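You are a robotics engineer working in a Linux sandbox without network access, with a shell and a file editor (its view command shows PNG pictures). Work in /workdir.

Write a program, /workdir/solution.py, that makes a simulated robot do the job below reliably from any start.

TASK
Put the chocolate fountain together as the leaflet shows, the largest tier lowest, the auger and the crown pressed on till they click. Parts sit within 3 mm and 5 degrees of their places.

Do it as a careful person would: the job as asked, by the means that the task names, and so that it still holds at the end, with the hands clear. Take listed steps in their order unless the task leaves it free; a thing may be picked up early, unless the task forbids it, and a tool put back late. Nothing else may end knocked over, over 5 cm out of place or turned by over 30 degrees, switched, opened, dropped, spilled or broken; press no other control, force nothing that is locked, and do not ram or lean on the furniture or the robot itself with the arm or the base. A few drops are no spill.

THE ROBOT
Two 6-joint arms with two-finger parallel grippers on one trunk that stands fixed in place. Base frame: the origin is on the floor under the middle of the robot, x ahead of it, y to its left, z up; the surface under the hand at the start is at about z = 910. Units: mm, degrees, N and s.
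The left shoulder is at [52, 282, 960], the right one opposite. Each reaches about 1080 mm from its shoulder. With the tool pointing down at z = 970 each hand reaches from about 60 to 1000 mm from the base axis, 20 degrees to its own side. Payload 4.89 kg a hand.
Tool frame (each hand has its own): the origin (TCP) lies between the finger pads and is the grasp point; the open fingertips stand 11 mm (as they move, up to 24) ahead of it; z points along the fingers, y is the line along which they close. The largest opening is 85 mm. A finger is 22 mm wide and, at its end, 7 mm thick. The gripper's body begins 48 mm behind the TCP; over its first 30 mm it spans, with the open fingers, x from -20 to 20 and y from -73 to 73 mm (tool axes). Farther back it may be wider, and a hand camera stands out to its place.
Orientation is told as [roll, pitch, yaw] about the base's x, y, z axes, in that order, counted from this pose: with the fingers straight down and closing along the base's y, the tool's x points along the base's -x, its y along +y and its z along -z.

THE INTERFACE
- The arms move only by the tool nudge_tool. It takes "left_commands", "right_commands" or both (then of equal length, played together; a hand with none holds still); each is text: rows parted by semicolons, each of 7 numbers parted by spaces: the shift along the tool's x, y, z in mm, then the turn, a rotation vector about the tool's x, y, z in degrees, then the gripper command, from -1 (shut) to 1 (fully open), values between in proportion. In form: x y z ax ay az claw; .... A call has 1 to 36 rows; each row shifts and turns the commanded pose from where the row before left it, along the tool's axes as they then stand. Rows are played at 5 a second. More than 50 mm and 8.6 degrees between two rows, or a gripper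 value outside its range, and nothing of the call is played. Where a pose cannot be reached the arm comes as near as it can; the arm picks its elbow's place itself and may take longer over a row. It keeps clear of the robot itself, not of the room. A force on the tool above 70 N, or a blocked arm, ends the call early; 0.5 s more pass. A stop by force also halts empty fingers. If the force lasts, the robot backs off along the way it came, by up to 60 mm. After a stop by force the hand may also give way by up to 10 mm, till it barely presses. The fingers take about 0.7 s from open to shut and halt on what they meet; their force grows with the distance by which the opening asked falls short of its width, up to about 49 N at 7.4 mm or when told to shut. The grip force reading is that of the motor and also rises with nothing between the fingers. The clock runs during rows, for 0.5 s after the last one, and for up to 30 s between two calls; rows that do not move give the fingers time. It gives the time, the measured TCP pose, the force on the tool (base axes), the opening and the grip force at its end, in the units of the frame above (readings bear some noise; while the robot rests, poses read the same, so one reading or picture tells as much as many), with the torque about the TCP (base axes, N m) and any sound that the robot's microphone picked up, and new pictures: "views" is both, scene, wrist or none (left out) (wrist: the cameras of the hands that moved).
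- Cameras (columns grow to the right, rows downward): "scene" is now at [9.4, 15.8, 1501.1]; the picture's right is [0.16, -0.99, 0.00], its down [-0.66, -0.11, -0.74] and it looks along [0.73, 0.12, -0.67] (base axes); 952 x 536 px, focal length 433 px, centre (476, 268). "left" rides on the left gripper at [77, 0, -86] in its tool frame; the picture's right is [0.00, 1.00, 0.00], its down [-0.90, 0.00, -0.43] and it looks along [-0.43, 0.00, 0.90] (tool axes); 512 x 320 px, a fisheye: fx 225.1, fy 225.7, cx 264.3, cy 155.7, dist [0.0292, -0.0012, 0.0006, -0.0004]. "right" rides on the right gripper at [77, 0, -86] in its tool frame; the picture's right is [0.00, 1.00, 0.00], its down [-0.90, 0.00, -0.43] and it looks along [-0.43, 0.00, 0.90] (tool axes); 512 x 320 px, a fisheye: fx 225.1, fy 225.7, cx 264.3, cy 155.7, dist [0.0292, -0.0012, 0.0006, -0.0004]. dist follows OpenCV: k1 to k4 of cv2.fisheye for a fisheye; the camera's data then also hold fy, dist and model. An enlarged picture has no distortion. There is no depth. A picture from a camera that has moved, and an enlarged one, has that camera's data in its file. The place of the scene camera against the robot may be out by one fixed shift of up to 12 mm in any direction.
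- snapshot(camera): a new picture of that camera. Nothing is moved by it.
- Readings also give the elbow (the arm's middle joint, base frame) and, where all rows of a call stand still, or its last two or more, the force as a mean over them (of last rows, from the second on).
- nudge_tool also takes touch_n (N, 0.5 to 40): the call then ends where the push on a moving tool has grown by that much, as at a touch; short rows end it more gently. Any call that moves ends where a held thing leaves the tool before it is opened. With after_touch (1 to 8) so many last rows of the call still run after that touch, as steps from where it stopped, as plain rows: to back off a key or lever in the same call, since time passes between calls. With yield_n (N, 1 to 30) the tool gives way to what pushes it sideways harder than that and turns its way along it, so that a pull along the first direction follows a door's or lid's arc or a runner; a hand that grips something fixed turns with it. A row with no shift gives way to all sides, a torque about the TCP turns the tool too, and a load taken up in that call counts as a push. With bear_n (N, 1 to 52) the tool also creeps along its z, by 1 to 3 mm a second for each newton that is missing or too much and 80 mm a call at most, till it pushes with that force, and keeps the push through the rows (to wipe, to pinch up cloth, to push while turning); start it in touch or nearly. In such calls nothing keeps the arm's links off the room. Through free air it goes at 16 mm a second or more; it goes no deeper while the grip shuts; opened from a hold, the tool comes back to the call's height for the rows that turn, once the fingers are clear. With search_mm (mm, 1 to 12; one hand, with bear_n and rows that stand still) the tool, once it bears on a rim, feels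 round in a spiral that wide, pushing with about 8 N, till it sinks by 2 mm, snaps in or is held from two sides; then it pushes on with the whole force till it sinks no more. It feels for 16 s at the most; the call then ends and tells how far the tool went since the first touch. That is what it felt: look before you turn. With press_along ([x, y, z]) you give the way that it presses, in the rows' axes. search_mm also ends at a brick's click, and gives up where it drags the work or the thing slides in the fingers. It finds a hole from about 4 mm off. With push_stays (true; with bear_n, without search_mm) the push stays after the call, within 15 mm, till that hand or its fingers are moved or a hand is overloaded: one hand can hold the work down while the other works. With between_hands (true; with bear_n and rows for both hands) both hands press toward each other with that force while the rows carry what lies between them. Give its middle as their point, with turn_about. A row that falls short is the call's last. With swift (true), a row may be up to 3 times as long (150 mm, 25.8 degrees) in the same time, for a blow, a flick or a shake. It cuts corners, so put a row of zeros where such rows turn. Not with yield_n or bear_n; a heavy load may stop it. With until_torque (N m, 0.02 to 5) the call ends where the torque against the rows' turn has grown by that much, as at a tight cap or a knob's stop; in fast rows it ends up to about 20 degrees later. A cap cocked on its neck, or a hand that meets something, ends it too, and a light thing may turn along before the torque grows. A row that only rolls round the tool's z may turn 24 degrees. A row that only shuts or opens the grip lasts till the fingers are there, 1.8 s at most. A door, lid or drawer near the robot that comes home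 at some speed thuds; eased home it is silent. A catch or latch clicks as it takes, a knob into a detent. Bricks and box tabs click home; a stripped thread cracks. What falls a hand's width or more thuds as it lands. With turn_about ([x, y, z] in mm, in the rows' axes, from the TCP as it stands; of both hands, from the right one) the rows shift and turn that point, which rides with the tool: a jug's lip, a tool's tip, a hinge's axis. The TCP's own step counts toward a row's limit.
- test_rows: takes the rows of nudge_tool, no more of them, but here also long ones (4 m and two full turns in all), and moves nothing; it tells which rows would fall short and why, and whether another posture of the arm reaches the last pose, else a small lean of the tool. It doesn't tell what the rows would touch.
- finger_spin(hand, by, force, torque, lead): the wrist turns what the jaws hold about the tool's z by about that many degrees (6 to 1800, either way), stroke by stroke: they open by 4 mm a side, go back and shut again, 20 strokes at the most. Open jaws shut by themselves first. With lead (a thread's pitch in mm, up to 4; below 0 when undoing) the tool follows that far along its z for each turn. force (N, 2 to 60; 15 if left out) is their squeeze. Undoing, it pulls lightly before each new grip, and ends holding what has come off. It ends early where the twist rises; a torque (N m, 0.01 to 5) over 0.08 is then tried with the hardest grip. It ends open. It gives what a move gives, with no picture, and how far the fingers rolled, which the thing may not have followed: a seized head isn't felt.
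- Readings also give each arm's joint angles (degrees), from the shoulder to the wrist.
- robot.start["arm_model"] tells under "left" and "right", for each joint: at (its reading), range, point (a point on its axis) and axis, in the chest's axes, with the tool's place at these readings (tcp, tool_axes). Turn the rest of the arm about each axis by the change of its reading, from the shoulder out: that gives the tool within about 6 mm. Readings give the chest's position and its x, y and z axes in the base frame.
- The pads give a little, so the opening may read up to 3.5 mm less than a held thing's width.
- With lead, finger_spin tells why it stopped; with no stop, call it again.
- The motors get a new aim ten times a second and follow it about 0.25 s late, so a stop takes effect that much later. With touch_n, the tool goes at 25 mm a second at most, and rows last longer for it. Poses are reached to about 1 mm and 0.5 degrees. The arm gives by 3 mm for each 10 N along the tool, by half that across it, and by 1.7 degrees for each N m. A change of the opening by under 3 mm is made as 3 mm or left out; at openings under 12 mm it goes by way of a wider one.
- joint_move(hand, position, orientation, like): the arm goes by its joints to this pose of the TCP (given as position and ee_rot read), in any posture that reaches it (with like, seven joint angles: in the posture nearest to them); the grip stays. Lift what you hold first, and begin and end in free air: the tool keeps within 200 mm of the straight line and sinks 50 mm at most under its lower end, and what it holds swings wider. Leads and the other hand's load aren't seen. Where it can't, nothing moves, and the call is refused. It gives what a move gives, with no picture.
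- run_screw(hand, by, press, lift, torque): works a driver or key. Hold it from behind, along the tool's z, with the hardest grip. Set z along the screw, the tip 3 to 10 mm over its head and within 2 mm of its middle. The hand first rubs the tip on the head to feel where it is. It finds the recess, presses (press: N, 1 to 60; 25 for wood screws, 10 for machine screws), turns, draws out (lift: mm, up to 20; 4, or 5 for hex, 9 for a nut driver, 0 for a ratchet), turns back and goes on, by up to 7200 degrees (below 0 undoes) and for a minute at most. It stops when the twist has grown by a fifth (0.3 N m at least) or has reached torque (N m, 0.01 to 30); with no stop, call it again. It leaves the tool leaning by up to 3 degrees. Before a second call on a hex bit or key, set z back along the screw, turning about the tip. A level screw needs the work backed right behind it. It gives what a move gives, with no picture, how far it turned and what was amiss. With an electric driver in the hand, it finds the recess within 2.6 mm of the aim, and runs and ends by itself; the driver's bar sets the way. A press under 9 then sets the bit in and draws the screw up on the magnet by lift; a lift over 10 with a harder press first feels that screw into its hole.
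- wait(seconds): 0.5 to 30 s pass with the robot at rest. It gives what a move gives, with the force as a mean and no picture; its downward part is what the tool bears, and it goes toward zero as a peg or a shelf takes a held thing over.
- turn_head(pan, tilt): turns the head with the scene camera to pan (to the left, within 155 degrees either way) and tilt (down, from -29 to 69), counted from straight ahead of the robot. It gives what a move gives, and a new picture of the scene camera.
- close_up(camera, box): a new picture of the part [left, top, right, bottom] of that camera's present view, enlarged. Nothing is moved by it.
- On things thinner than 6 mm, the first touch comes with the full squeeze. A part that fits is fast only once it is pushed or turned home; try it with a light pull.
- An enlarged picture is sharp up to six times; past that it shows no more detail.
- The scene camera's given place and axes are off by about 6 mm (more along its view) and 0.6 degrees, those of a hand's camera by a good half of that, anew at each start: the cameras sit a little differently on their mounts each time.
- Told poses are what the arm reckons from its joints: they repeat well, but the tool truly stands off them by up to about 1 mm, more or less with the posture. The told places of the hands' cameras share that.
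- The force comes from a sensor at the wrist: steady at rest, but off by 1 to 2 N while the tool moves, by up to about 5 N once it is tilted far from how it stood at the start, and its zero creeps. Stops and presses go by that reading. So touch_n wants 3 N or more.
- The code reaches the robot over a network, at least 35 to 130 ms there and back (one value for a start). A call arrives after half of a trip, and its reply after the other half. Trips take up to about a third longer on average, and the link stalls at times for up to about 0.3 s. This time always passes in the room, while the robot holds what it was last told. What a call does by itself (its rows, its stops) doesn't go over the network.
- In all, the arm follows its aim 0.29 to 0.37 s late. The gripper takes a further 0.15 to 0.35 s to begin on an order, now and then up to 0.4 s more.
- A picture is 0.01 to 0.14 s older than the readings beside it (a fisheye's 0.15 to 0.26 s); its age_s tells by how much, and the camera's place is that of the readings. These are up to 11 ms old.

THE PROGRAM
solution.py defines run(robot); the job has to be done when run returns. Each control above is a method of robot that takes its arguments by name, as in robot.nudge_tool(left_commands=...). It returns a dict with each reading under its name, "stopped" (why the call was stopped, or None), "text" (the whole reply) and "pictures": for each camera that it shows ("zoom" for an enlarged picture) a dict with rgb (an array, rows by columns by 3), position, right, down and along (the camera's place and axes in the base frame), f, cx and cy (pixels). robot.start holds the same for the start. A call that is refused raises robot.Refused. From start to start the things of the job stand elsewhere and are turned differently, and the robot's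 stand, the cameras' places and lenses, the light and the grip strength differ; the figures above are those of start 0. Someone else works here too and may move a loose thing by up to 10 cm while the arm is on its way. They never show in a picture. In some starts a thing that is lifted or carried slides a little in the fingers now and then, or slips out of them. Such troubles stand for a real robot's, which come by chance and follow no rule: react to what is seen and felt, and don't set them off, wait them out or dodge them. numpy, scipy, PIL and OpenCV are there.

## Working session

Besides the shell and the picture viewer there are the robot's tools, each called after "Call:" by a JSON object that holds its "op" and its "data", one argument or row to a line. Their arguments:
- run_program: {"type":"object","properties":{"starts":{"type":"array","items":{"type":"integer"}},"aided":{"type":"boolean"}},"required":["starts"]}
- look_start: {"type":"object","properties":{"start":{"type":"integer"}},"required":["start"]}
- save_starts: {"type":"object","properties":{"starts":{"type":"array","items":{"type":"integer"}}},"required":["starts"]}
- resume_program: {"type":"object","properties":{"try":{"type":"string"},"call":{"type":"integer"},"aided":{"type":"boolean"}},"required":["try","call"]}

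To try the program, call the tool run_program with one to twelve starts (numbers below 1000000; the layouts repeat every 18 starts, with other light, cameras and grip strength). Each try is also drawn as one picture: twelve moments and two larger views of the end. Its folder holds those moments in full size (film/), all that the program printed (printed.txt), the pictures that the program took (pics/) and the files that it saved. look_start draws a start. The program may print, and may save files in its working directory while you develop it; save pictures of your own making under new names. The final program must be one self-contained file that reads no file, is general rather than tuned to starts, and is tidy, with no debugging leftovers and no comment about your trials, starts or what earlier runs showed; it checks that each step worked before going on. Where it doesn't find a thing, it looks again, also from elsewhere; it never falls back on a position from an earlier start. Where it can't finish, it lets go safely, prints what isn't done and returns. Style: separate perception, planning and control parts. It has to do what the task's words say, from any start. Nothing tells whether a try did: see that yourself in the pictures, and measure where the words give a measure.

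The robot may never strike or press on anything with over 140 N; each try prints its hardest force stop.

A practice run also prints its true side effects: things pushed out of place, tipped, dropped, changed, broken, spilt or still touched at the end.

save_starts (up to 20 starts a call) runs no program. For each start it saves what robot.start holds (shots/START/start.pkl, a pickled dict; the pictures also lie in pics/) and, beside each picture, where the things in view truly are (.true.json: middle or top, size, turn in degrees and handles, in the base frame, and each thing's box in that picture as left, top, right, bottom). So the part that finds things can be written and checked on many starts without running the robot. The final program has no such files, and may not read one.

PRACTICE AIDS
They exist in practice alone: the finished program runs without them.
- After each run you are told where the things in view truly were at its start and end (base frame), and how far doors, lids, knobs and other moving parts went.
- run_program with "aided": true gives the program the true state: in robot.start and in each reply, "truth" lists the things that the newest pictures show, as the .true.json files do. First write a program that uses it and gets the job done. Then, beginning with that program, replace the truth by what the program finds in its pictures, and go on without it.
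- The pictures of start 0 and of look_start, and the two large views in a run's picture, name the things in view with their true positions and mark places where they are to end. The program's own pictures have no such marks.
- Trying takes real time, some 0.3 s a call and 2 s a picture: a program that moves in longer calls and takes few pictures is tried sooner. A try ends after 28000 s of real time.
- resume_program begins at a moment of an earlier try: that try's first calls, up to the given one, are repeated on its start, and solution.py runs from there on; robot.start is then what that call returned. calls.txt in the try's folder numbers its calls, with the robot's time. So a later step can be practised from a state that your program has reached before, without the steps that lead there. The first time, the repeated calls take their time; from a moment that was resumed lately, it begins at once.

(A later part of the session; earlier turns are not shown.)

```bash
cd /workdir && sed -n 1,450p solution.py
```

```text
"""Assemble the chocolate fountain in the leaflet's order.

Perception finds the parts by fitting their known outlines to camera pictures,
planning chooses grips that the arms can reach and that keep clear of the other
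parts, control moves the arms, and the job at the end ties the three together.
Units are mm, degrees and N, in the robot's base frame.
"""
import functools
import itertools
from dataclasses import dataclass, replace

import cv2
import numpy as np
from scipy.optimize import least_squares
from scipy.sparse.csgraph import dijkstra
from scipy.spatial.distance import cdist
from scipy.spatial.transform import Rotation

COUNTER_Z = 910.0
BOARD_Z = COUNTER_Z + 9.0
BOARD_HALF = np.array([105.0, 290.0])
SCALE_Z = COUNTER_Z + 18.0
SCALE_HALF = np.array([110.0, 85.0])
UP = np.array([0.0, 0.0, 1.0])


# =============================================================================
# Geometry
# =============================================================================

def unit(v):
    v = np.asarray(v, float)
    return v / np.maximum(np.linalg.norm(v, axis=-1, keepdims=True), 1e-9)


def turn(rotvec):
    """Rotation matrix for a rotation vector in degrees."""
    return Rotation.from_rotvec(np.array(rotvec, float), degrees=True).as_matrix()


def rotvec_of(matrix):
    return Rotation.from_matrix(matrix).as_rotvec(degrees=True)


def angle_between(a, b):
    return float(np.degrees(np.arccos(np.clip(unit(a) @ unit(b), -1, 1))))


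def swing(a, b):
    """The smallest rotation that takes direction a to direction b."""
    axis = np.cross(a, b)
    if np.linalg.norm(axis) < 1e-9:
        axis = np.cross(a, [0.6, 0.8, 0.01])
    return turn(unit(axis) * angle_between(a, b))


@dataclass(frozen=True, eq=False)
class Pose:
    """A rigid frame. A part's frame has its origin in its foot and z up its axis."""
    R: np.ndarray
    p: np.ndarray

    @staticmethod
    def along(foot, axis=UP):
        return Pose(swing(UP, axis), np.array(foot, float))

    @property
    def axis(self):
        return self.R[:, 2]

    @property
    def tilt(self):
        return angle_between(self.axis, UP)

    def __call__(self, points):
        return np.asarray(points, float) @ self.R.T + self.p

    def __matmul__(self, other):
        return Pose(self.R @ other.R, self(other.p))

    def inverse(self):
        return Pose(self.R.T, -self.R.T @ self.p)

    def at(self, height):
        return self.p + height * self.axis

    def moved(self, shift):
        return Pose(self.R, self.p + shift)

    def turned(self, rotation, pivot):
        return Pose(rotation @ self.R, pivot + rotation @ (self.p - pivot))


IDENTITY = Pose(np.eye(3), np.zeros(3))


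def same_pose(a, b, distance, angle):
    return np.linalg.norm(a.p - b.p) < distance and np.linalg.norm(rotvec_of(a.R.T @ b.R)) < angle


def correction(old, new):
    """The smallest motion that takes a round part from one pose to another."""
    rotation = swing(old.axis, new.axis)
    return Pose(rotation, new.p - rotation @ old.p)


# =============================================================================
# The parts, as solids turned about their axes
# =============================================================================

class Shape:
    """A closed profile of (radius, height, shows as an edge), run anticlockwise.

    `rests` are the tilts other than upright at which the part can lie.
    """

    spins = False

    def __init__(self, name, profile, white=False, rests=()):
        self.name, self.white, self.rests = name, white, rests
        profile = np.array(profile, float)
        self.corners, self.crisp = profile[:, :2], profile[:, 2] > 0
        self.sides = np.roll(self.corners, -1, 0) - self.corners
        self.normals = unit(self.sides[:, ::-1] * [1, -1])
        self.radius, self.height = self.corners.max(0)
        self.lying_tilt = next((tilt for tilt in rests if tilt > 70), None)
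        self.tumbles = 180 in rests

    @property
    def bulk_radius(self):
        return np.hypot(self.radius, self.height / 2)

    def skin(self):
        """Points spread over the part's surface, in its own frame."""
        spacing = max(5.0, self.radius / 8)
        rings = [corner + side * share for corner, side in zip(self.corners, self.sides)
                 for share in np.arange(0, 1, spacing / np.linalg.norm(side))]
        return np.vstack([r * circle(np.arange(0, 2 * np.pi, spacing / max(r, 1)))[0] + h * UP for r, h in rings])

    def middle(self, pose):
        return pose.at(self.height / 2)

    def slid(self, pose, distance):
        """The pose moved along its axis in the way that changes the part's look least."""
        return pose.moved(distance * pose.axis)

    def attitudes(self, tilts):
        """Rotations that tip the part by these tilts toward all sides, closely enough for a search."""
        result = []
        for tilt in tilts:
            count = int(np.ceil(2 * np.pi * np.sin(np.radians(tilt)) * self.bulk_radius / 7.0 + 1e-6))
            spins = range(0, 360, 90) if self.spins else [0]
            result += [turn([0, 0, 360 * k / count]) @ turn([0, tilt, 0]) @ turn([0, 0, spin])
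                       for k in range(count) for spin in spins]
        return result

    def flipped(self, pose):
        """The pose turned end for end, with the part's widest stretch where it was."""
        waist = self.corners[self.corners[:, 0] > 0.98 * self.radius, 1].mean()
        return pose.turned(turn(180 * pose.R[:, 0]), pose.at(waist))

    def lookalikes(self, pose):
        """The pose, and others that a distant picture may have been taken for."""
        poses = [pose, self.flipped(pose)] if pose.tilt > 15 or self.tumbles else [pose]
        rotations = self.attitudes((0, *self.rests)) if self.tumbles else []
        return poses + [pose.turned(rotation @ pose.R.T, self.middle(pose)) for rotation in rotations]

    def bottom(self, pose):
        """The height of the part's lowest point."""
        return self.middle(pose)[2] - self.depth_below_middle(pose.axis)

    def hull(self, pose):
        """Points round the part's foot and top."""
        angles = np.radians(np.arange(0, 360, 30))
        return pose([[self.radius * np.cos(a), self.radius * np.sin(a), h] for a in angles for h in (0, self.height)])

    def depth_below_middle(self, axis):
        """How far the part reaches down from its middle with its axis so."""
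        across = np.hypot(axis[0], axis[1])
        return float(np.max(self.corners[:, 0] * across - (self.corners[:, 1] - self.height / 2) * axis[2]))

    def distance(self, points):
        """Distance of points in the part's frame from its surface, below zero inside."""
        flat = np.column_stack([np.hypot(points[:, 0], points[:, 1]), points[:, 2]])[:, None] - self.corners
        share = np.clip((flat * self.sides).sum(-1) / (self.sides ** 2).sum(-1), 0, 1)
        nearest = np.linalg.norm(flat - share[..., None] * self.sides, axis=-1).min(1)
        rise = np.where(self.sides[:, 1] == 0, 1e-9, self.sides[:, 1])
        level = flat[..., 1] / rise
        crossings = ((level >= 0) & (level < 1) & (level * self.sides[:, 0] > flat[..., 0])).sum(1)
        return np.where(crossings % 2, -nearest, nearest)

    def may_hide(self, pose, point, radius, eye):
        """Whether the part at a pose comes near the line of sight to a ball."""
        sight, offset = point - eye, self.middle(pose) - eye
        miss = offset - np.clip(offset @ sight / (sight @ sight), 0, 1) * sight
        return np.linalg.norm(miss) < self.bulk_radius + radius

    def hides(self, points, eye):
        """Which points the part hides from the eye, all in the part's frame."""
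        ray = unit(eye - points)[:, None]
        start = points[:, None]
        (r0, h0), (dr, dh) = self.corners.T, self.sides.T
        dh = np.where(dh == 0, 1e-3, dh)
        cone, slope = dr * (start[..., 2] - h0) + dh * r0, dr * ray[..., 2]
        a = dh ** 2 * (ray[..., :2] ** 2).sum(-1) - slope ** 2
        b = dh ** 2 * (ray[..., :2] * start[..., :2]).sum(-1) - cone * slope
        c = dh ** 2 * (start[..., :2] ** 2).sum(-1) - cone ** 2
        square = b ** 2 - a * c
        hidden = np.zeros(square.shape, bool)
        for sign in (-1, 1):
            t = (-b + sign * np.sqrt(np.abs(square))) / np.where(a == 0, 1e-12, a)
            share = (start[..., 2] + t * ray[..., 2] - h0) / dh
            hidden |= (square > 0) & (t > 0.3) & (share >= 0) & (share <= 1)
        return hidden.any(1)

    def edges(self, eye, spacing):
        """Points on the creases and outlines that face the eye, their tangents and outward normals."""
        found = []
        for k, (r, h) in enumerate(self.corners):
            count = int(np.clip(2 * np.pi * r / spacing, 12, 160 / spacing))
            out, along = circle((np.arange(count) + 0.37 * k) * 2 * np.pi / count)
            points = r * out + h * UP
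            normals = [n[0] * out + n[1] * UP for n in self.normals[[k - 1, k]]]
            before, after = (((eye - points) * n).sum(1) > 0 for n in normals)
            keep = (r > 0) & ((before | after) if self.crisp[k] else (before != after))
            found.append((points[keep], along[keep], unit(sum(normals))[keep]))
        for (r, h), (dr, dh), (nr, nh) in zip(self.corners, self.sides, self.normals):
            count = int(np.hypot(dr, dh) / spacing)
            reach = nr * np.hypot(eye[0], eye[1])
            level = nr * r - nh * (eye[2] - h)
            if count and r + dr + r > 0 and abs(level) < abs(reach):
                for sign in (-1, 1):
                    out, _ = circle(np.full(count, np.arctan2(eye[1], eye[0]) + sign * np.arccos(level / reach)))
                    share = (np.arange(count)[:, None] + 0.5) / count
                    found.append(((r + share * dr) * out + (h + share * dh) * UP,
                                  unit(dr * out + dh * UP), nr * out + nh * UP))
        return [np.vstack(column) for column in zip(*found)]

    def outline(self, pose, eye, spacing=1.5):
        """The edge points that the eye sees of the part at a pose, and their tangents."""
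        eye = pose.inverse()(eye)
        points, tangents, normals = self.edges(eye, spacing)
        seen = ~self.hides(points + 0.15 * normals, eye)
        return pose(points[seen]), tangents[seen] @ pose.R.T


class Auger(Shape):
    """A shaft with a screw flight, so that its turn about its own axis shows too."""

    spins = True
    flight_radius, pitch, flight_from, flight_to, flight_thickness = 11.2, 20.0, 16.0, 156.0, 1.3

    def __init__(self, name, profile):
        super().__init__(name, profile, white=True, rests=(90,))
        self.radius = self.flight_radius
        bulk = rod(name, self.radius, self.height)
        self.skin, self.distance = bulk.skin, bulk.distance

    def slid(self, pose, distance):
        return pose @ Pose(turn([0, 0, 360 * distance / self.pitch]), distance * UP)

    def lookalikes(self, pose):
        flipped = pose.turned(turn(180 * pose.R[:, 0]), self.middle(pose))
        ends = [pose] + ([self.slid(flipped, d).moved(-d * flipped.axis) for d in (0, 5, 10, 15)] if pose.tilt > 15 else [])
        return [self.slid(end, distance) for end in ends for distance in (0, -5, 5, -10, 10)]

    def edges(self, eye, spacing):
        heights = np.arange(self.flight_from, self.flight_to, spacing * 0.4)
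        out, along = circle(2 * np.pi * (heights - self.flight_from) / self.pitch)
        tangents = unit(along * self.flight_radius + UP * self.pitch / (2 * np.pi))
        middle = self.flight_radius * out + heights[:, None] * UP
        sight = unit(eye - middle)
        outward = np.sign((sight * out).sum(1, keepdims=True))
        rise = -outward * np.sign((sight * np.cross(out, tangents)).sum(1, keepdims=True))
        flight = middle + rise * UP * self.flight_thickness / 2, tangents, unit(out + rise * UP)
        return [np.vstack(pair) for pair in zip(super().edges(eye, spacing), flight)]

    def hides(self, points, eye):
        path = points[:, None] + np.linspace(1.5, 40, 28)[:, None] * unit(eye - points)[:, None]
        turns = (path[..., 2] - self.flight_from) / self.pitch
        inside = (np.hypot(path[..., 0], path[..., 1]) < self.flight_radius) & (turns > 0)
        inside &= path[..., 2] < self.flight_to
        layer = np.floor(turns - np.unwrap(np.arctan2(path[..., 1], path[..., 0]), axis=1) / (2 * np.pi))
        crosses = (np.diff(layer, axis=1) != 0) & inside[:, 1:] & inside[:, :-1]
        return crosses.any(1) | super().hides(points, eye)


class Handle(Shape):
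    """The handle of a jug or a cup, toward x in its frame. The skin takes in the spout opposite."""

    spins = True
    thickness = 14.0

    def __init__(self, vessel, reach):
        super().__init__('handle', np.column_stack([vessel.corners, vessel.crisp]))
        rim, height = self.radius, self.height
        bends = np.array([[rim + 2, 0, 0.27], [reach - 4, 0, 0.3], [reach, 0, 0.4], [reach, 0, 0.72],
                          [reach - 8, 0, 0.83], [rim + 6, 0, 0.87]]) * [1, 1, height]
        self.line = np.vstack([np.linspace(a, b, int(np.linalg.norm(b - a) / 2), False) for a, b in zip(bends, bends[1:])])
        tube = self.line[::2, None] + self.thickness / 2 * np.vstack([np.eye(3), -np.eye(3)])
        self.skin = np.vstack([*tube, [[-rim - 7, y, height] for y in (-8, 0, 8)]])

    def edges(self, eye, spacing):
        tangents = unit(np.gradient(self.line, axis=0))
        aside = unit(np.cross(tangents, eye - self.line))
        normals = np.vstack([aside, -aside])
        return np.tile(self.line, (2, 1)) + self.thickness / 2 * normals, np.tile(tangents, (2, 1)), normals


def circle(angles):
    """Outward and along-the-circle directions at these angles."""
    cos, sin, zero = np.cos(angles), np.sin(angles), np.zeros(len(angles))
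    return np.column_stack([cos, sin, zero]), np.column_stack([-sin, cos, zero])


def rod(name, radius, height):
    return Shape(name, [(0, 0, 0), (radius, 0, 1), (radius, height, 1), (0, height, 0)])


def vessel_shape(name, foot, rim, height):
    return Shape(name, [(0, 0, 0), (foot, 0, 1), (rim, height, 1), (rim - 2.5, height, 1), (foot - 2.5, 5, 0), (0, 5, 0)])


def tier_shape(name, bore, radius):
    collar = bore + 3.5
    return Shape(name, [(radius, 0, 1), (radius - 2.8, 7.8, 0), ((radius + collar) / 2, 13.7, 0), (collar, 18, 1),
                        (collar - 0.2, 29.3, 0), (collar - 0.5, 30, 1), (bore, 30, 1), (bore, 16.3, 1), (bore + 2, 15, 0),
                        ((radius + collar) / 2 - 1, 12, 0), (radius - 4, 6, 0), (radius - 2, 0, 1)],
                 rests=(10, 20))


BASE = Shape('base', [(0, 0, 0), (69.8, 0, 0), (71, 6, 0), (72, 9, 0), (64.3, 65.2, 0), (60, 70, 0), (56, 70, 1),
                      (54.3, 73.8, 0), (53, 77, 1), (48.8, 77, 1), (45.9, 74, 1), (45.9, 70, 1), (4, 70, 0),
                      (4, 98.6, 0), (2.6, 100, 1), (0, 100, 0)])
BOWL = Shape('bowl', [(4.6, 0, 1), (44, 0, 1), (45, 4, 0), (80.2, 32.2, 1), (80.2, 44, 1), (77.5, 44.2, 1), (77.6, 33, 1),
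                      (40, 4, 1), (12.1, 4, 0), (12.1, 16.5, 1), (10.6, 18, 1), (4.6, 18, 1)], rests=(7, 15))
AUGER = Auger('auger', [(4.2, 0, 1), (8.1, 0, 1), (8.1, 13.6, 1), (4, 13.6, 0), (4, 172.6, 0), (2.6, 174, 1), (0, 174, 0),
                        (0, 12, 0), (4.2, 12, 0)])
TOWER = Shape('tower', [(12.5, 0, 1), (21.9, 0, 1), (21.9, 71.3, 1), (19.6, 72, 0), (19.6, 106.8, 1), (17.4, 107, 0),
                        (17.4, 141.6, 1), (15.2, 142, 0), (15.2, 179.2, 0), (14.6, 180, 1), (12.4, 180, 1)],
              rests=(90,))
LARGE_TIER = tier_shape('large tier', 20.0, 60.0)
MEDIUM_TIER = tier_shape('medium tier', 17.8, 49.0)
SMALL_TIER = tier_shape('small tier', 15.6, 38.0)
GUIDE = Shape('guide', [(6.1, 0, 1), (10.8, 0, 1), (12.1, 1.3, 1), (12.1, 7, 0), (15, 7, 1), (15, 16.8, 1),
                        (14, 18, 0), (4.4, 18, 1), (4.4, 2.2, 1)], white=True, rests=(25, 58, 90, 160, 180))
CROWN = Shape('crown', [(15.7, 0, 1), (18.6, 0, 1), (18.6, 26.2, 1), (27, 37, 1), (24.6, 38, 1), (15.6, 26.3, 1),
                        (10.4, 26.3, 1), (10.5, 23, 0), (15.7, 23, 0)], rests=(17, 62, 77, 90, 180))
JUG = vessel_shape('jug', 38.5, 45.0, 100.0)
CUP = vessel_shape('cup', 31.0, 36.0, 75.0)
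HANDLES = {JUG: Handle(JUG, 84.0), CUP: Handle(CUP, 74.0)}


# =============================================================================
# The robot's own shape
# =============================================================================

FINGERS_DOWN = np.diag([-1.0, 1.0, -1.0])
MAX_OPENING = 85.0
PAD_HALF_WIDTH = 11.0
CAMERA_ON_TOOL = np.array([77.0, 0.0, -86.0])
SIDE_SIGN = {'left': 1.0, 'right': -1.0}


def other(side):
    return 'left' if side == 'right' else 'right'


def fingertip_reach(opening):
    """How far the fingertips stand ahead of the TCP."""
    return np.sqrt(57.15 ** 2 - (opening / 2 - 4.9) ** 2) - 33.0


class Hand:
    """The gripper at one opening, as boxes in the tool's frame."""

    def __init__(self, opening):
        tip, gap = fingertip_reach(opening), opening / 2
        finger = [(-11, gap, tip - 22, 11, gap + 8, tip), (-11, gap, tip - 38, 11, gap + 14, tip - 22),
                  (-16, gap, tip - 54, 16, gap + 33, tip - 36), (-18, gap / 2, -85, 18, gap / 2 + 55, tip - 54)]
        mirrored = [(x0, -y1, z0, x1, -y0, z1) for x0, y0, z0, x1, y1, z1 in finger]
        body = [(-20, -40, -85, 20, 40, -44), (-38, -38, -242, 38, 38, -85),
                (-52, -16, -113, -20, 16, -75), (20, -14, -112, 97, 14, -76)]
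        self.low, self.high = np.split(np.array(finger + mirrored + body, float), 2, axis=1)
        self.corners = np.vstack([np.where(pick, self.high, self.low) for pick in itertools.product((0, 1), repeat=3)])

    def distance(self, points):
        outside = np.maximum(np.maximum(self.low - points[:, None], points[:, None] - self.high), 0)
        return np.sqrt((outside ** 2).sum(-1).min(1))

    def may_hide(self, *_):
        return True

    def hides(self, points, eye):
        others = ~np.all((self.low < eye) & (eye < self.high), axis=1)
        ray = (eye - points)[:, None] + 1e-9
        cuts = (self.low[others] - points[:, None]) / ray, (self.high[others] - points[:, None]) / ray
        enter, leave = np.minimum(*cuts).max(-1), np.maximum(*cuts).min(-1)
        return ((enter < leave) & (leave > 0) & (enter < 1)).any(1)


class Posture:
    """How an arm stands, elbow up, with its tool at a pose. The left arm mirrors the right."""

    shoulder = np.array([60.0, -420.0, 960.0])
    upper_arm, forearm, wrist_offset, wrist_link, tool_length = 425.0, 392.0, 134.0, 100.0, 242.0

    def __init__(self, side, pose):
        mirror = np.array([1.0, -SIDE_SIGN[side], 1.0])
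        across, along = pose.R[:, 0] * mirror, pose.axis * mirror
        centre = pose.p * mirror - self.tool_length * along - self.shoulder
        heading = np.arctan2(centre[1], centre[0]) - np.arcsin(self.wrist_offset / max(np.hypot(*centre[:2]), 135))
        outward = np.array([np.cos(heading), np.sin(heading), 0.0])
        aside = np.array([-outward[1], outward[0], 0.0])
        link = np.cross(along, aside)
        self.wrist_bend = float(np.degrees(np.arcsin(min(np.linalg.norm(link), 1.0))))
        link = unit(link)
        self.roll = float(np.degrees(np.arctan2(np.cross(across, link) @ along, -link @ across))) * mirror[1]
        wrist = centre - self.wrist_offset * aside - self.wrist_link * link
        self.stretch = float(np.linalg.norm(wrist))
        spread = (self.upper_arm ** 2 + self.stretch ** 2 - self.forearm ** 2) / (2 * self.upper_arm * self.stretch)
        rise = np.arctan2(wrist[2], wrist @ outward) + np.arccos(np.clip(spread, -1, 1))
        elbow = self.upper_arm * (np.cos(rise) * outward + np.sin(rise) * UP)
        offset = self.wrist_offset * aside
        joints = [offset, elbow + offset, elbow, wrist, wrist + offset, centre]
        self.joints = (np.array(joints) + self.shoulder) * mirror

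    @property
    def possible(self):
        return 260 < self.stretch < 806 and abs(self.roll) < 168 and self.wrist_bend > 25

    def distance(self, points):
        """How far each point lies from the arm's links."""
        start, span = self.joints[:-1], np.diff(self.joints, axis=0)
        offset = points[:, None] - start
        share = np.clip((offset * span).sum(-1) / (span ** 2).sum(-1), 0, 1)
        return np.sqrt(((offset - share[..., None] * span) ** 2).sum(-1).min(1)) - 62.0

    def may_hide(self, _, point, radius, eye):
        return self.distance(np.linspace(point, eye, 20)[:-2]).min() < radius

    def hides(self, points, eye):
        return (self.distance(np.linspace(points, eye, 20)[:-2].reshape(-1, 3)).reshape(-1, len(points)) < -10).any(0)


# =============================================================================
# Perception: pictures and calibration
# =============================================================================
```

```bash
cd /workdir && sed -n 450,1000p solution.py
```

```text
class View:
    """A picture with its camera. `mount` corrects the told place of the camera."""

    def __init__(self, camera, picture, mount=IDENTITY):
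        self.camera = camera
        self.rgb = np.asarray(picture['rgb'])
        axes = np.column_stack([picture[k] for k in ('right', 'down', 'along')])
        self.told = Pose(Rotation.from_matrix(axes).as_matrix(), np.array(picture['position'], float))
        self.pose = self.told @ mount
        self.f = np.array([picture['f'], picture.get('fy', picture['f'])], float)
        self.centre = np.array([picture['cx'], picture['cy']], float) - 0.5
        self.dist = picture.get('dist')
        self.size = np.array(self.rgb.shape[1::-1])
        self.cache = {}

    def project(self, points):
        """Pixels of points; those behind the camera land far outside the picture."""
        local = (np.asarray(points, float) - self.pose.p) @ self.pose.R
        if self.dist is None:
            plane = local[..., :2] / np.maximum(local[..., 2:], 1e-3)
        else:
            radius = np.maximum(np.linalg.norm(local[..., :2], axis=-1, keepdims=True), 1e-9)
            theta = np.arctan2(radius, local[..., 2:])
            bent = theta * (1 + sum(k * theta ** (2 * i + 2) for i, k in enumerate(self.dist)))
            plane = local[..., :2] * bent / radius
        return plane * self.f + self.centre

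    def shows(self, pixels, margin=0.0):
        return np.all((pixels >= margin) & (pixels <= self.size - 1 - margin), axis=-1)

    def scale_at(self, point):
        """Pixels for each mm at a point."""
        return self.f[0] / max((point - self.pose.p) @ self.pose.axis, 1.0)

    def plane_texture(self, grid):
        """The fine texture at a grid of points, and where that lies in the picture."""
        pixels = self.project(grid).astype(np.float32)
        grey = cv2.cvtColor(self.rgb, cv2.COLOR_RGB2GRAY).astype(np.float32)
        scale = self.scale_at(grid[grid.shape[0] // 2, grid.shape[1] // 2])
        grey = cv2.GaussianBlur(grey, (0, 0), max(0.5 * scale, 0.4))
        flat = cv2.remap(grey, pixels[..., 0], pixels[..., 1], cv2.INTER_LINEAR)
        texture = cv2.GaussianBlur(flat, (0, 0), 0.8) - cv2.GaussianBlur(flat, (0, 0), 4.0)
        return texture, self.shows(pixels, 8)


def counter_grid(height):
    """Points 1 mm apart on the counter's plane in front of the robot."""
    x, y = np.meshgrid(np.arange(330.0, 1000.0), np.arange(-620.0, 620.0), indexing='ij')
    return np.dstack([x, y, np.full_like(x, height)])


def match_textures(first, second, reach, half=16):
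    """Grid places of patches of one counter texture, and of the same patches in another."""
    (texture_a, valid_a), (texture_b, valid_b) = first, second
    wide = half + reach
    matches = []
    for i in range(wide, texture_a.shape[0] - wide, 24):
        for j in range(wide, texture_a.shape[1] - wide, 24):
            near = np.s_[i - half:i + half + 1, j - half:j + half + 1]
            if not (valid_a[near].all() and valid_b[near].all()) or np.median(np.abs(texture_a[near])) < 2:
                continue
            window = texture_b[i - wide:i + wide + 1, j - wide:j + wide + 1]
            likeness = cv2.matchTemplate(window, texture_a[near], cv2.TM_CCOEFF_NORMED)
            a, b = np.unravel_index(likeness.argmax(), likeness.shape)
            if likeness[a, b] < 0.6 or not (0 < a < 2 * reach and 0 < b < 2 * reach):
                continue
            lines = likeness[a - 1:a + 2, b], likeness[a, b - 1:b + 2]
            bends = [2 * s[1] - s[0] - s[2] for s in lines]
            if min(bends) > 0.04:
                fine = [(s[2] - s[0]) / (2 * bend) for s, bend in zip(lines, bends)]
                matches.append([i, j, i + a - reach + fine[0], j + b - reach + fine[1]])
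    return np.array(matches).reshape(-1, 2, 2)


def calibrate(views):
    """Mount corrections, by camera, under which all views agree on the counter's speckle."""
    cameras = sorted({view.camera for view in views})
    spread = {name: [12.0] * 3 + [0.8] * 3 if name == 'scene' else [3.0] * 3 + [0.4] * 3 for name in cameras}
    prior = np.concatenate([spread[name] for name in cameras] + [[0.5]])

    def mounts(x):
        return {name: Pose(turn(x[6 * k + 3:6 * k + 6]), x[6 * k:6 * k + 3]) for k, name in enumerate(cameras)}

    def gaps(x, pairs):
        mount, height = mounts(x), COUNTER_Z + x[-1]
        result = []
        for pair in pairs:
            hits = []
            for view, rays in pair:
                pose = view.told @ mount[view.camera]
                rays = rays @ pose.R.T
                hits.append(pose.p[:2] + rays[:, :2] * (height - pose.p[2]) / rays[:, 2:])
            result.append(hits[0] - hits[1])
        return result

    def cost(x, pairs, weights):
        return np.concatenate([(g * w[:, None]).ravel() for g, w in zip(gaps(x, pairs), weights)] + [x / prior])

    x = np.zeros(len(prior))
    for reach, tolerances in ((40, (20, 8, 3, 1.5)), (4, (1.0, 0.6))):
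        grid = counter_grid(COUNTER_Z + x[-1])
        for view in views:
            view.pose = view.told @ mounts(x)[view.camera]
        textures = [view.plane_texture(grid) for view in views]
        pairs = []
        for a, b in itertools.combinations(range(len(views)), 2):
            matches = match_textures(textures[a], textures[b], reach)
            if len(matches) >= 6:
                points = grid[0, 0] + np.dstack([matches, np.zeros((len(matches), 2))])
                pairs.append([(views[k], (points[:, n] - views[k].pose.p) @ views[k].pose.R)
                              for n, k in enumerate((a, b))])
        if not pairs:
            break
        for tolerance in tolerances:
            weights = [8 / np.sqrt(len(g) + 20) / (1 + (g ** 2).sum(1) / tolerance ** 2) for g in gaps(x, pairs)]
            x = least_squares(cost, x, args=(pairs, weights), x_scale=prior, max_nfev=5).x
    for view in views:
        view.pose = view.told @ mounts(x)[view.camera]
    return mounts(x)


def join_tiles(tiles):
    """One picture from enlarged pictures that share their camera's place and axes."""
    f = tiles[0]['f']
    lows = np.array([[-t['cx'], -t['cy']] for t in tiles]) * [[f / t['f']] for t in tiles]
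    origin = lows.min(0)
    size = tuple(int(v) for v in lows.max(0) - origin + tiles[0]['rgb'].shape[1::-1])
    whole = np.zeros((size[1], size[0], 3), np.uint8)
    for tile, low in zip(tiles, lows):
        placing = np.column_stack([np.eye(2) * f / tile['f'], low - origin])
        cv2.warpAffine(np.asarray(tile['rgb']), placing, size, whole, cv2.INTER_CUBIC, cv2.BORDER_TRANSPARENT)
    return dict(tiles[0], rgb=whole, cx=-origin[0], cy=-origin[1])


# =============================================================================
# Perception: fitting a part's outline to the edges in pictures
# =============================================================================

SEEN = 0.25  # the least match of a part that is really there


@dataclass(frozen=True)
class Doubt:
    """How far off a guessed pose may be."""
    sideways: float
    height: float
    tilt: float

    def spread(self, shape):
        return np.array([self.sideways, self.sideways, self.height, self.tilt, self.tilt, 12.0 if shape.spins else 1e-3])


@dataclass(frozen=True)
class Fit:
    """A fitted pose. `match` is the share of the outline that lies on clear edges."""
    pose: Pose
    match: float


def shades(view):
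    """The picture, smoothed and with its dark tones spread."""
    if 'shades' not in view.cache:
        view.cache['shades'] = cv2.GaussianBlur(np.sqrt(view.rgb.astype(np.float32) + 8), (0, 0), 0.6)
    return view.cache['shades']


def edges_across(view, pixels, tangents, reach, scale):
    """For each pixel, the offsets (in pixels) and clearness (0 to 1) of the best edges across its tangent."""
    window = int(max(6, 2.0 * scale))
    offsets = np.arange(-int(reach) - window, int(reach) + window + 1, dtype=np.float32)
    normals = tangents[:, ::-1] * [-1, 1]
    lines = (pixels[:, None] + offsets[:, None] * normals[:, None]).astype(np.float32)
    colour = 0
    for along in np.linspace(-1, 1, 5) * max(2.5, 0.8 * scale):
        at = lines + (along * tangents[:, None]).astype(np.float32)
        colour = colour + cv2.remap(shades(view), at, None, cv2.INTER_LINEAR, borderMode=cv2.BORDER_REPLICATE) / 5
    slope = np.linalg.norm(colour[:, 2:] - colour[:, :-2], axis=-1)
    usual = cv2.blur(slope, (2 * window + 1, 1)) + 0.12
    left, mid, right = (slope[:, window - 1 + k:slope.shape[1] - window + k + 1][:, :-1] for k in (-1, 0, 1))
    usual = usual[:, window - 1:window - 1 + mid.shape[1]]
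    clear = np.where((mid > left) & (mid >= right), np.clip((mid / usual - 1.1) / 1.4, 0, 1), 0)
    place = offsets[window:window + mid.shape[1]] + (right - left) / (2 * np.maximum(2 * mid - left - right, 1e-6))
    best = np.argsort(-clear - 1e-3 * mid * (clear > 0), axis=1)[:, :4]
    return np.take_along_axis(place, best, 1), np.take_along_axis(clear, best, 1)


def even_weights(pixels, spacing):
    """Weights under which each stretch of an outline's picture counts once, however it is foreshortened."""
    x, y = (pixels / spacing).astype(np.float32).T
    return 1 / (np.maximum(1 - ((x - x[:, None]) ** 2 + (y - y[:, None]) ** 2) / 2, 0).sum(1) / 2)


def measure(shape, pose, view, reach, covers):
    """How the outline's points move with the pose, and where edges lie across them (in mm)."""
    eye, middle = view.pose.p, shape.middle(pose)
    if not view.shows(view.project(middle), -shape.bulk_radius * view.scale_at(middle)):
        return None
    spacing = max(1.2, shape.radius / 25, shape.height / 70)
    points, tangents = shape.outline(pose, eye, spacing)
    keep = view.shows(view.project(points), 3)
    for cover, place in covers:
        if cover.may_hide(place, middle, shape.bulk_radius, eye):
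            keep &= ~cover.hides(place.inverse()(points), place.inverse()(eye))
    if keep.sum() < 25:
        return None
    points, tangents = points[keep], tangents[keep]
    pixels = view.project(points)
    ahead = unit(view.project(points + 0.05 * tangents) - pixels)
    across = unit(np.cross(points - eye, tangents))
    gain = ((view.project(points + 0.05 * across) - pixels) * ahead[:, ::-1] * [-1, 1]).sum(1) / 0.05
    scale = view.scale_at(middle)
    offsets, clear = edges_across(view, pixels, ahead, max(reach * scale, 4), scale)
    motion = np.hstack([across, np.radians(np.cross(points - middle, across) @ pose.R)])
    blur = np.full(len(points), max(0.22, 0.7 / scale, shape.radius / 250))
    return motion, offsets / gain[:, None], clear, blur, even_weights(pixels, spacing * scale)


def agreement(shifts, offsets, clear, blur):
    """How well each shifted outline point meets each of its edges."""
    return clear * np.exp(-0.5 * ((shifts[..., None] - offsets) / blur[:, None]) ** 2)


def best_change(motion, offsets, clear, blur, weights, spread, home, tries):
    """The small change of pose that brings most of the outline onto edges, held loosely to `home`."""
    changes = np.random.default_rng(0).normal(size=(tries, 6)) * spread * 0.8
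    changes[0] = 0
    widths = (1.0, 0.7, 0.5, 0.35, 0, 0, 0) if tries > 1 else (0.35, 0, 0, 0)
    stiffness = 6.0 / spread ** 2
    clear = clear * (weights / weights.mean())[:, None]

    def merit(width):
        on_edges = agreement(changes @ motion.T, offsets, clear, np.maximum(blur, width)).max(-1).sum(1)
        return on_edges - 0.5 * (stiffness * (changes - home) ** 2).sum(1) * 0.3

    changes = changes[np.argsort(-merit(1.0))[:16]]
    for width in widths:
        soft = np.maximum(blur, width)
        weight = agreement(changes @ motion.T, offsets, clear, soft)
        nearest = weight.argmax(-1)[..., None]
        target = np.take_along_axis(np.broadcast_to(offsets, weight.shape), nearest, -1)[..., 0]
        weight = np.take_along_axis(weight, nearest, -1)[..., 0] / soft ** 2
        normal = np.einsum('ni,sn,nj->sij', motion, weight, motion, optimize=True) + np.diag(stiffness)
        changes = np.linalg.solve(normal, ((weight * target) @ motion + stiffness * home)[..., None])[..., 0]
    return changes[merit(0).argmax()]


def fit_part(shape, guess, views, doubt, covers=()):
    """Fit a part's pose near a guess. `covers` are (solid, pose) that may hide some of it."""
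    spread = doubt.spread(shape)
    reach = float(np.clip(2 * max(doubt.sideways, doubt.height / 2, np.radians(doubt.tilt) * shape.height / 2), 2, 10))
    pose, total = guess, np.zeros(6)
    for narrowing, tries in ((1.0, 300), (0.4, 60), (0.2, 1), (0.2, 0)):
        measured = [measure(shape, pose, view, max(reach * narrowing, 2.0), covers) for view in views]
        if not any(measured):
            return Fit(guess, 0.0)
        columns = [np.concatenate(column) for column in zip(*filter(None, measured))]
        if not tries:
            break
        change = best_change(*columns, spread, -total, tries)
        total += change
        middle = shape.middle(pose)
        pose = pose.turned(turn(pose.R @ change[3:]), middle).moved(change[:3])
    motion, offsets, clear, blur, weights = columns
    match = agreement(np.zeros(len(motion)), offsets, clear, blur).max(-1) @ weights / (weights.sum() + 20)
    return Fit(pose, float(match))


def best_of(fits):
    return max(fits, key=lambda fit: fit.match, default=Fit(IDENTITY, 0.0))


def spun(shape, pose):
    """The pose turned every way about its own axis, for a part on which that shows."""
    return [pose @ Pose(turn([0, 0, spin]), np.zeros(3)) for spin in (range(0, 360, 30) if shape.spins else [0])]


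def fit_resting(shape, guesses, views, covers):
    """Fit a part that lies on the counter or the board; what nearly stands upright is set upright.

    The guesses, the likeliest first, are judged in each view alone, as the cameras may disagree by some mm.
    """
    doubt = Doubt(3.0, 1.5, 5.0)
    alone = {guess: [fit_part(shape, guess, [view], doubt, covers) for view in views] for guess in guesses}
    guess = max(guesses, key=lambda guess: sum(max(fit.match, SEEN) for fit in alone[guess]) + 0.05 * (guess is guesses[0]))
    fit = best_of(fit_part(shape, start, views, doubt, covers) for start in [guess] + [fit.pose for fit in alone[guess]])
    fit = best_of([fit, fit_part(shape, fit.pose, views, Doubt(1.5, 1.5, 3.0), covers)])
    if fit.pose.tilt < 1.5:
        upright = fit.pose.turned(swing(fit.pose.axis, UP), shape.middle(fit.pose))
        fit = fit_part(shape, upright, views, Doubt(1.0, 1.0, 0.3), covers)
    return fit


def fit_in_view(shape, guess, view, tilt, covers):
    """Fit a part in one view whose camera may stand some mm off."""
    level = swing(UP, unit(shape.middle(guess) - view.pose.p))
    shifts = [level @ [x, y, 0] for x in (0, -4, 4) for y in (0, -4, 4)]
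    fits = [fit_part(shape, guess.moved(shift), [view], Doubt(1.6, 1.6, tilt), covers) for shift in shifts]
    return max(fits, key=lambda fit: fit.match - 0.006 * np.linalg.norm(fit.pose.p - guess.p))


def triangulate(shape, rough, views, tilt, covers):
    """Refine a fit to where the lines of sight cross, each view being fitted alone.

    Returns the fit, and (view, pose) for each view that shows the part.
    """
    own = [(view, fit_in_view(shape, rough.pose, view, tilt, covers)) for view in views]
    own = [(view, fit) for view, fit in own if fit.match > SEEN]
    poses = [rough.pose] + [fit.pose for _, fit in own]
    middles, axes = np.array([shape.middle(pose) for pose in poses]), np.array([pose.axis for pose in poses])
    sights = [unit(shape.middle(fit.pose) - view.pose.p) for view, fit in own]
    across = np.array([np.eye(3)] + [np.eye(3) - 0.97 * np.outer(sight, sight) for sight in sights])
    trust = np.array([0.03] + [fit.match for _, fit in own]) ** 2
    misses = np.zeros(len(poses))
    for _ in range(4):
        weights = across * (trust / (1 + (misses / 2.5) ** 2))[:, None, None]
        middle, axis = (np.linalg.solve(weights.sum(0), np.einsum('nij,nj->i', weights, v)) for v in (middles, axes))
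        misses = np.linalg.norm(np.einsum('nij,nj->ni', across, middles - middle), axis=1)
    pose = correction(rough.pose, Pose.along(middle - unit(axis) * shape.height / 2, unit(axis))) @ rough.pose
    agreeing = sorted((fit.match for (_, fit), miss in zip(own, misses[1:]) if miss < 4), reverse=True)
    return Fit(pose, max([rough.match, *agreeing[1:]])), [(view, fit.pose) for view, fit in own]


def fit_near(shape, guesses, views, doubt, covers):
    """The best fit of a part near some guesses, in views from different sides."""
    rough = best_of(fit_part(shape, guess, views, doubt, covers) for guess in guesses)
    return triangulate(shape, rough, views, 1.5, covers)[0]


def agree_on(shape, guess, views, covers):
    """Fit an upright part of known height. Returns the fit, and by camera the shift that makes it show the part there."""
    rough = fit_part(shape, guess, views, Doubt(2.5, 1.0, 0.01), covers)
    fit, own = triangulate(shape, rough, views, 0.01, covers)
    pose = guess.moved((fit.pose.p - guess.p) * [1, 1, 0])
    return Fit(pose, fit.match), {view.camera: pose.p - seen.p for view, seen in own}


# =============================================================================
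# Perception: searching a picture for a part
# =============================================================================

SUPPORTS = (BOARD_Z, COUNTER_Z, SCALE_Z)


class EdgeMap:
    """How much more than its surroundings each place of a view looks like an edge, by direction,
    and in three more layers how speckled, how white and how colourful it is."""

    directions = 12

    def __init__(self, view):
        self.view = view
        sight = view.pose.R @ [*(view.size / 2 - view.centre) / view.f, 1.0]
        self.shrink = min(1.0, 1.15 / view.scale_at(view.pose.p + sight * (BOARD_Z - view.pose.p[2]) / sight[2]))
        picture = cv2.resize(shades(view), None, fx=self.shrink, fy=self.shrink, interpolation=cv2.INTER_AREA)
        x, y = np.meshgrid(np.arange(-6.0, 7), np.arange(-6.0, 7))
        layers, slopes = [], []
        for angle in np.arange(self.directions) * np.pi / self.directions:
            along, across = x * np.cos(angle) + y * np.sin(angle), y * np.cos(angle) - x * np.sin(angle)
            kernel = across * np.exp(-0.5 * (across / 0.8) ** 2 - 0.5 * (along / 2.2) ** 2)
            slope = np.sqrt(cv2.filter2D(picture, -1, kernel / np.abs(kernel).sum()) ** 2 @ np.ones(3, np.float32))
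            slopes.append(cv2.GaussianBlur(slope, (0, 0), 4.0))
            clear = np.clip((slope / (slopes[-1] + 0.06) - 1.1) / 1.4, 0, 1)
            clear = cv2.GaussianBlur(cv2.dilate(clear, np.ones((3, 3))), (0, 0), 1.0)
            layers.append(clear - cv2.blur(clear, (45, 45)))
        speckle = np.min(slopes, axis=0)
        smooth = cv2.blur(picture, (3, 3))
        light = smooth.min(-1)
        layers += [np.minimum(speckle / np.percentile(speckle, 80), 1), np.minimum(light / np.percentile(light, 90), 1),
                   np.clip(4 * (0.8 - light / smooth.max(-1)), 0, 1)]
        self.rows = len(picture) + 2
        self.stack = np.vstack([np.pad(layer, 1) for layer in layers]).astype(np.float32)

    def values_at(self, points, layers, shifts):
        view = self.view
        local = [((points - view.pose.p) @ axis).astype(np.float32) + (shifts @ axis).astype(np.float32)[:, None]
                 for axis in view.pose.R.T]
        gain = float(view.f[0] * self.shrink) / np.maximum(local[2], 1.0)
        u, v = (local[k] * gain + float((view.centre[k] + 0.5) * self.shrink + 0.5) for k in (0, 1))
        v = np.clip(v, 0, self.rows - 1) + np.float32(layers * self.rows)
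        return cv2.remap(self.stack, u, v, cv2.INTER_NEAREST)

    def score(self, points, tangents, shifts, spacing):
        """The mean evidence along an outline, for each shift of it. Edges of one direction alone count little."""
        pixels = self.view.project(points)
        ahead = self.view.project(points + 0.05 * tangents) - pixels
        angles = np.arctan2(ahead[:, 1], ahead[:, 0])
        weights = even_weights(pixels, spacing * self.view.scale_at(points.mean(0)))
        main = np.angle(np.exp(2j * angles) @ weights) / 2
        groups = np.column_stack([np.cos(angles - main) ** 2, np.sin(angles - main) ** 2]) * weights[:, None]
        layers = np.round(angles / np.pi * self.directions) % self.directions
        means = self.values_at(points, layers, shifts) @ (groups / groups.sum(0)).astype(np.float32)
        return (means.mean(1) + means.min(1)) / 2

    def speckle(self, points, shifts):
        return self.values_at(points, self.directions, shifts).mean(1)

    def unlikeness(self, shape, pose, shifts):
        """How little the tones along the part's axis are those of white plastic, or of plain steel."""
        body = pose(np.linspace(0.15, 0.85, 7)[:, None] * shape.height * UP)
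        white, colourful = (self.values_at(body, self.directions + k, shifts).mean(1) for k in (1, 2))
        if shape.white:
            return 0.4 * (1 - white) + 0.3 * colourful
        return 0.3 * colourful + 0.15 * min(shape.height / 150, 1) * self.speckle(body, shifts)


def shifts_within(reach, pitch):
    steps = [np.arange(-r, r + 0.1, pitch) for r in np.broadcast_to(reach, 2)]
    return np.array([[x, y, 0.0] for x in steps[0] for y in steps[1]])


def find_slab(edges, half, middles):
    """The pose of a flat thing's top near one of some middles: four edges, plain inside and speckled outside."""
    corners = np.array([[1, 1, 0], [-1, 1, 0], [-1, -1, 0], [1, -1, 0]]) * [*half, 0]
    sides = np.roll(corners, -1, 0) - corners
    points = np.vstack([corners + sides * share for share in np.linspace(0.04, 0.96, 24)])
    tangents = np.tile(unit(sides), (24, 1))
    outward = 14 * np.cross(tangents, UP)
    shifts, found = shifts_within((100, 240), 3.0), []
    for yaw, middle in itertools.product(np.arange(-8, 8.1, 0.5), middles):
        pose = Pose(turn([0, 0, yaw]), np.array(middle, float))
        scores = edges.score(pose(points), tangents @ pose.R.T, shifts, 8.0)
        scores += edges.speckle(pose(points + outward), shifts) - edges.speckle(pose(points - outward), shifts)
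        found.append((scores.max(), pose.moved(shifts[scores.argmax()])))
    return max(found, key=lambda pair: pair[0])[1]


def resting(shape, rotation, place, support):
    """The pose of the part with its middle over a place and its lowest point on a support."""
    axis = rotation[:, 2]
    return Pose(rotation, np.array([*place[:2], support + shape.depth_below_middle(axis)]) - axis * shape.height / 2)


def likely_poses(shape, edges, region, tilts, support):
    """(score, pose) of the part resting on a support within a region (low and high xy), best first."""
    low, high = np.asarray(region, float)
    counts = np.ceil((high - low) / 150).astype(int)
    reach = (high - low) / counts / 2
    shifts, spacing = shifts_within(reach, 2.5), max(2.5, shape.bulk_radius / 11)
    found = []
    for rotation, tile in itertools.product(shape.attitudes(tilts), np.ndindex(*counts)):
        pose = resting(shape, rotation, low + (2 * np.array(tile) + 1) * reach, support)
        scores = edges.score(*shape.outline(pose, edges.view.pose.p, spacing), shifts, spacing)
        scores -= edges.unlikeness(shape, pose, shifts)
        for _ in range(2):
            found.append((float(scores.max()), pose.moved(shifts[scores.argmax()])))
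            scores[np.abs(shifts - shifts[scores.argmax()]).max(1) < 15] = -1
    return sorted(found, key=lambda pair: -pair[0])


def explained(shape, pose, eye, known):
    """Whether a known part stands where this one would be, or hides it."""
    body = pose(np.linspace(0.1, 0.9, 5)[:, None] * shape.height * UP)
    hidden = np.zeros(len(body), bool)
    for part, place in known.items():
        middle = place.inverse()(shape.middle(pose))
        if part is not BOWL and np.hypot(*middle[:2]) < part.radius and -8 < middle[2] < part.height + 8:
            return True
        points = body if part in (BASE, BOWL) else body + 60 * unit(body - eye)
        hidden |= part.hides(place.inverse()(points), place.inverse()(eye))
    return hidden.all()


def oddness(shape, pose, board):
    """A penalty for what loose parts seldom do: lie tipped, lie off the board, or float over it."""
    beyond = np.abs(board.inverse()(shape.middle(pose))[:2]) - BOARD_HALF
    floats = beyond.max() < -shape.radius and abs(shape.bottom(pose) - BOARD_Z) > 4
    return 0.04 * (pose.tilt > 3) + np.clip(beyond.max(), 0, 120) / 1500 + 0.15 * floats


class Search:
    """Looks for parts in some views, and lets further views help to judge what it finds.

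    `known` are the poses of the parts that are already accounted for.
    """

    def __init__(self, searched, further=()):
        self.maps = [EdgeMap(view) for view in searched]
        self.views = [*searched, *further]

    def board(self):
        return find_slab(self.maps[0], BOARD_HALF, [(480, 60, BOARD_Z), (680, 60, BOARD_Z)])

    def scale(self, board):
        return find_slab(self.maps[0], SCALE_HALF, [(board.p[0] + 290, board.p[1] - 100, SCALE_Z)])

    def candidates(self, shape, edges, region, tilts, support, known):
        chosen = []
        for _, pose in likely_poses(shape, edges, region, tilts, support)[:300]:
            same = [p for p in chosen if np.linalg.norm(shape.middle(p) - shape.middle(pose)) < 15]
            if len(same) < 3 and all(angle_between(p.axis, pose.axis) > 15 for p in same):
                if not explained(shape, pose, edges.view.pose.p, known):
                    chosen.append(pose)
            if len(chosen) == (10 if any(tilts) else 3):
                break
        return chosen

    def fits(self, shape, region, tilts, supports, known):
        """Fits of a part within a region (low and high xy), on each support in turn."""
        doubt, covers = Doubt(2.5, 1.5, 7.0 if any(tilts) else 0.8), list(known.items())
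        rough = [(fit_part(shape, pose, [edges.view], doubt, covers), edges) for edges in self.maps
                 for pose in self.candidates(shape, edges, region, tilts, supports[0], known)]
        found = []
        for first, edges in sorted(rough, key=lambda pair: -pair[0].match)[:3 + len(self.maps)]:
            eye = edges.view.pose.p
            sight = shape.middle(first.pose) - eye
            penalty = float(edges.unlikeness(shape, first.pose, np.zeros((1, 3)))[0])
            for support in supports:
                guess = first.pose.moved(sight / sight[2] * (support - shape.bottom(first.pose)))
                fit = fit_part(shape, guess, self.views, doubt, covers)
                if not explained(shape, fit.pose, eye, known):
                    found.append(Fit(fit.pose, fit.match - penalty))
        return found

    def standing(self, shape, board, height):
        """The best fit of the base or the bowl, upright at a height over the counter."""
        region = board.p[:2] + [[-160, -620], [200, -240]]
        return best_of(self.fits(shape, region, (0,), (COUNTER_Z + height,), {}))

    def vessels(self, board):
        """The poses of the jug and the cup that stand behind the board, and of their handles."""
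        found = {}
        for vessel, handle in HANDLES.items():
            body = best_of(self.fits(vessel, board.p[:2] + [[130, -450], [370, 450]], (0,), (COUNTER_Z,), {}))
            turned = best_of(fit_part(handle, pose, self.views, Doubt(0.5, 0.5, 0.1)) for pose in spun(handle, body.pose))
            if body.match + turned.match > 2 * SEEN:
                found.update({vessel: body.pose, handle: turned.pose})
        return found

    def loose(self, shape, board, known):
        """The places where a loose part may lie, best first."""

        def judged(region, tilts):
            return [Fit(fit.pose, fit.match - oddness(shape, fit.pose, board))
                    for fit in self.fits(shape, region, tilts, SUPPORTS, known)]

        region = board.p[:2] + [[-140, -560], [300, 400]]
        found = judged(region, (0,))
        if best_of(found).match > 0.3:
            region = best_of(found).pose.p[:2] + [[-30, -30], [30, 30]]
        places = []
        for fit in sorted(found + judged(region, shape.rests), key=lambda fit: -fit.match):
            if fit.match > 0.08 and all(np.linalg.norm(shape.middle(fit.pose) - shape.middle(p)) > 25 for p in places):
                places.append(fit.pose)
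        return places


# =============================================================================
# Planning: the leaflet's steps and the ways to hold each part
# =============================================================================
```

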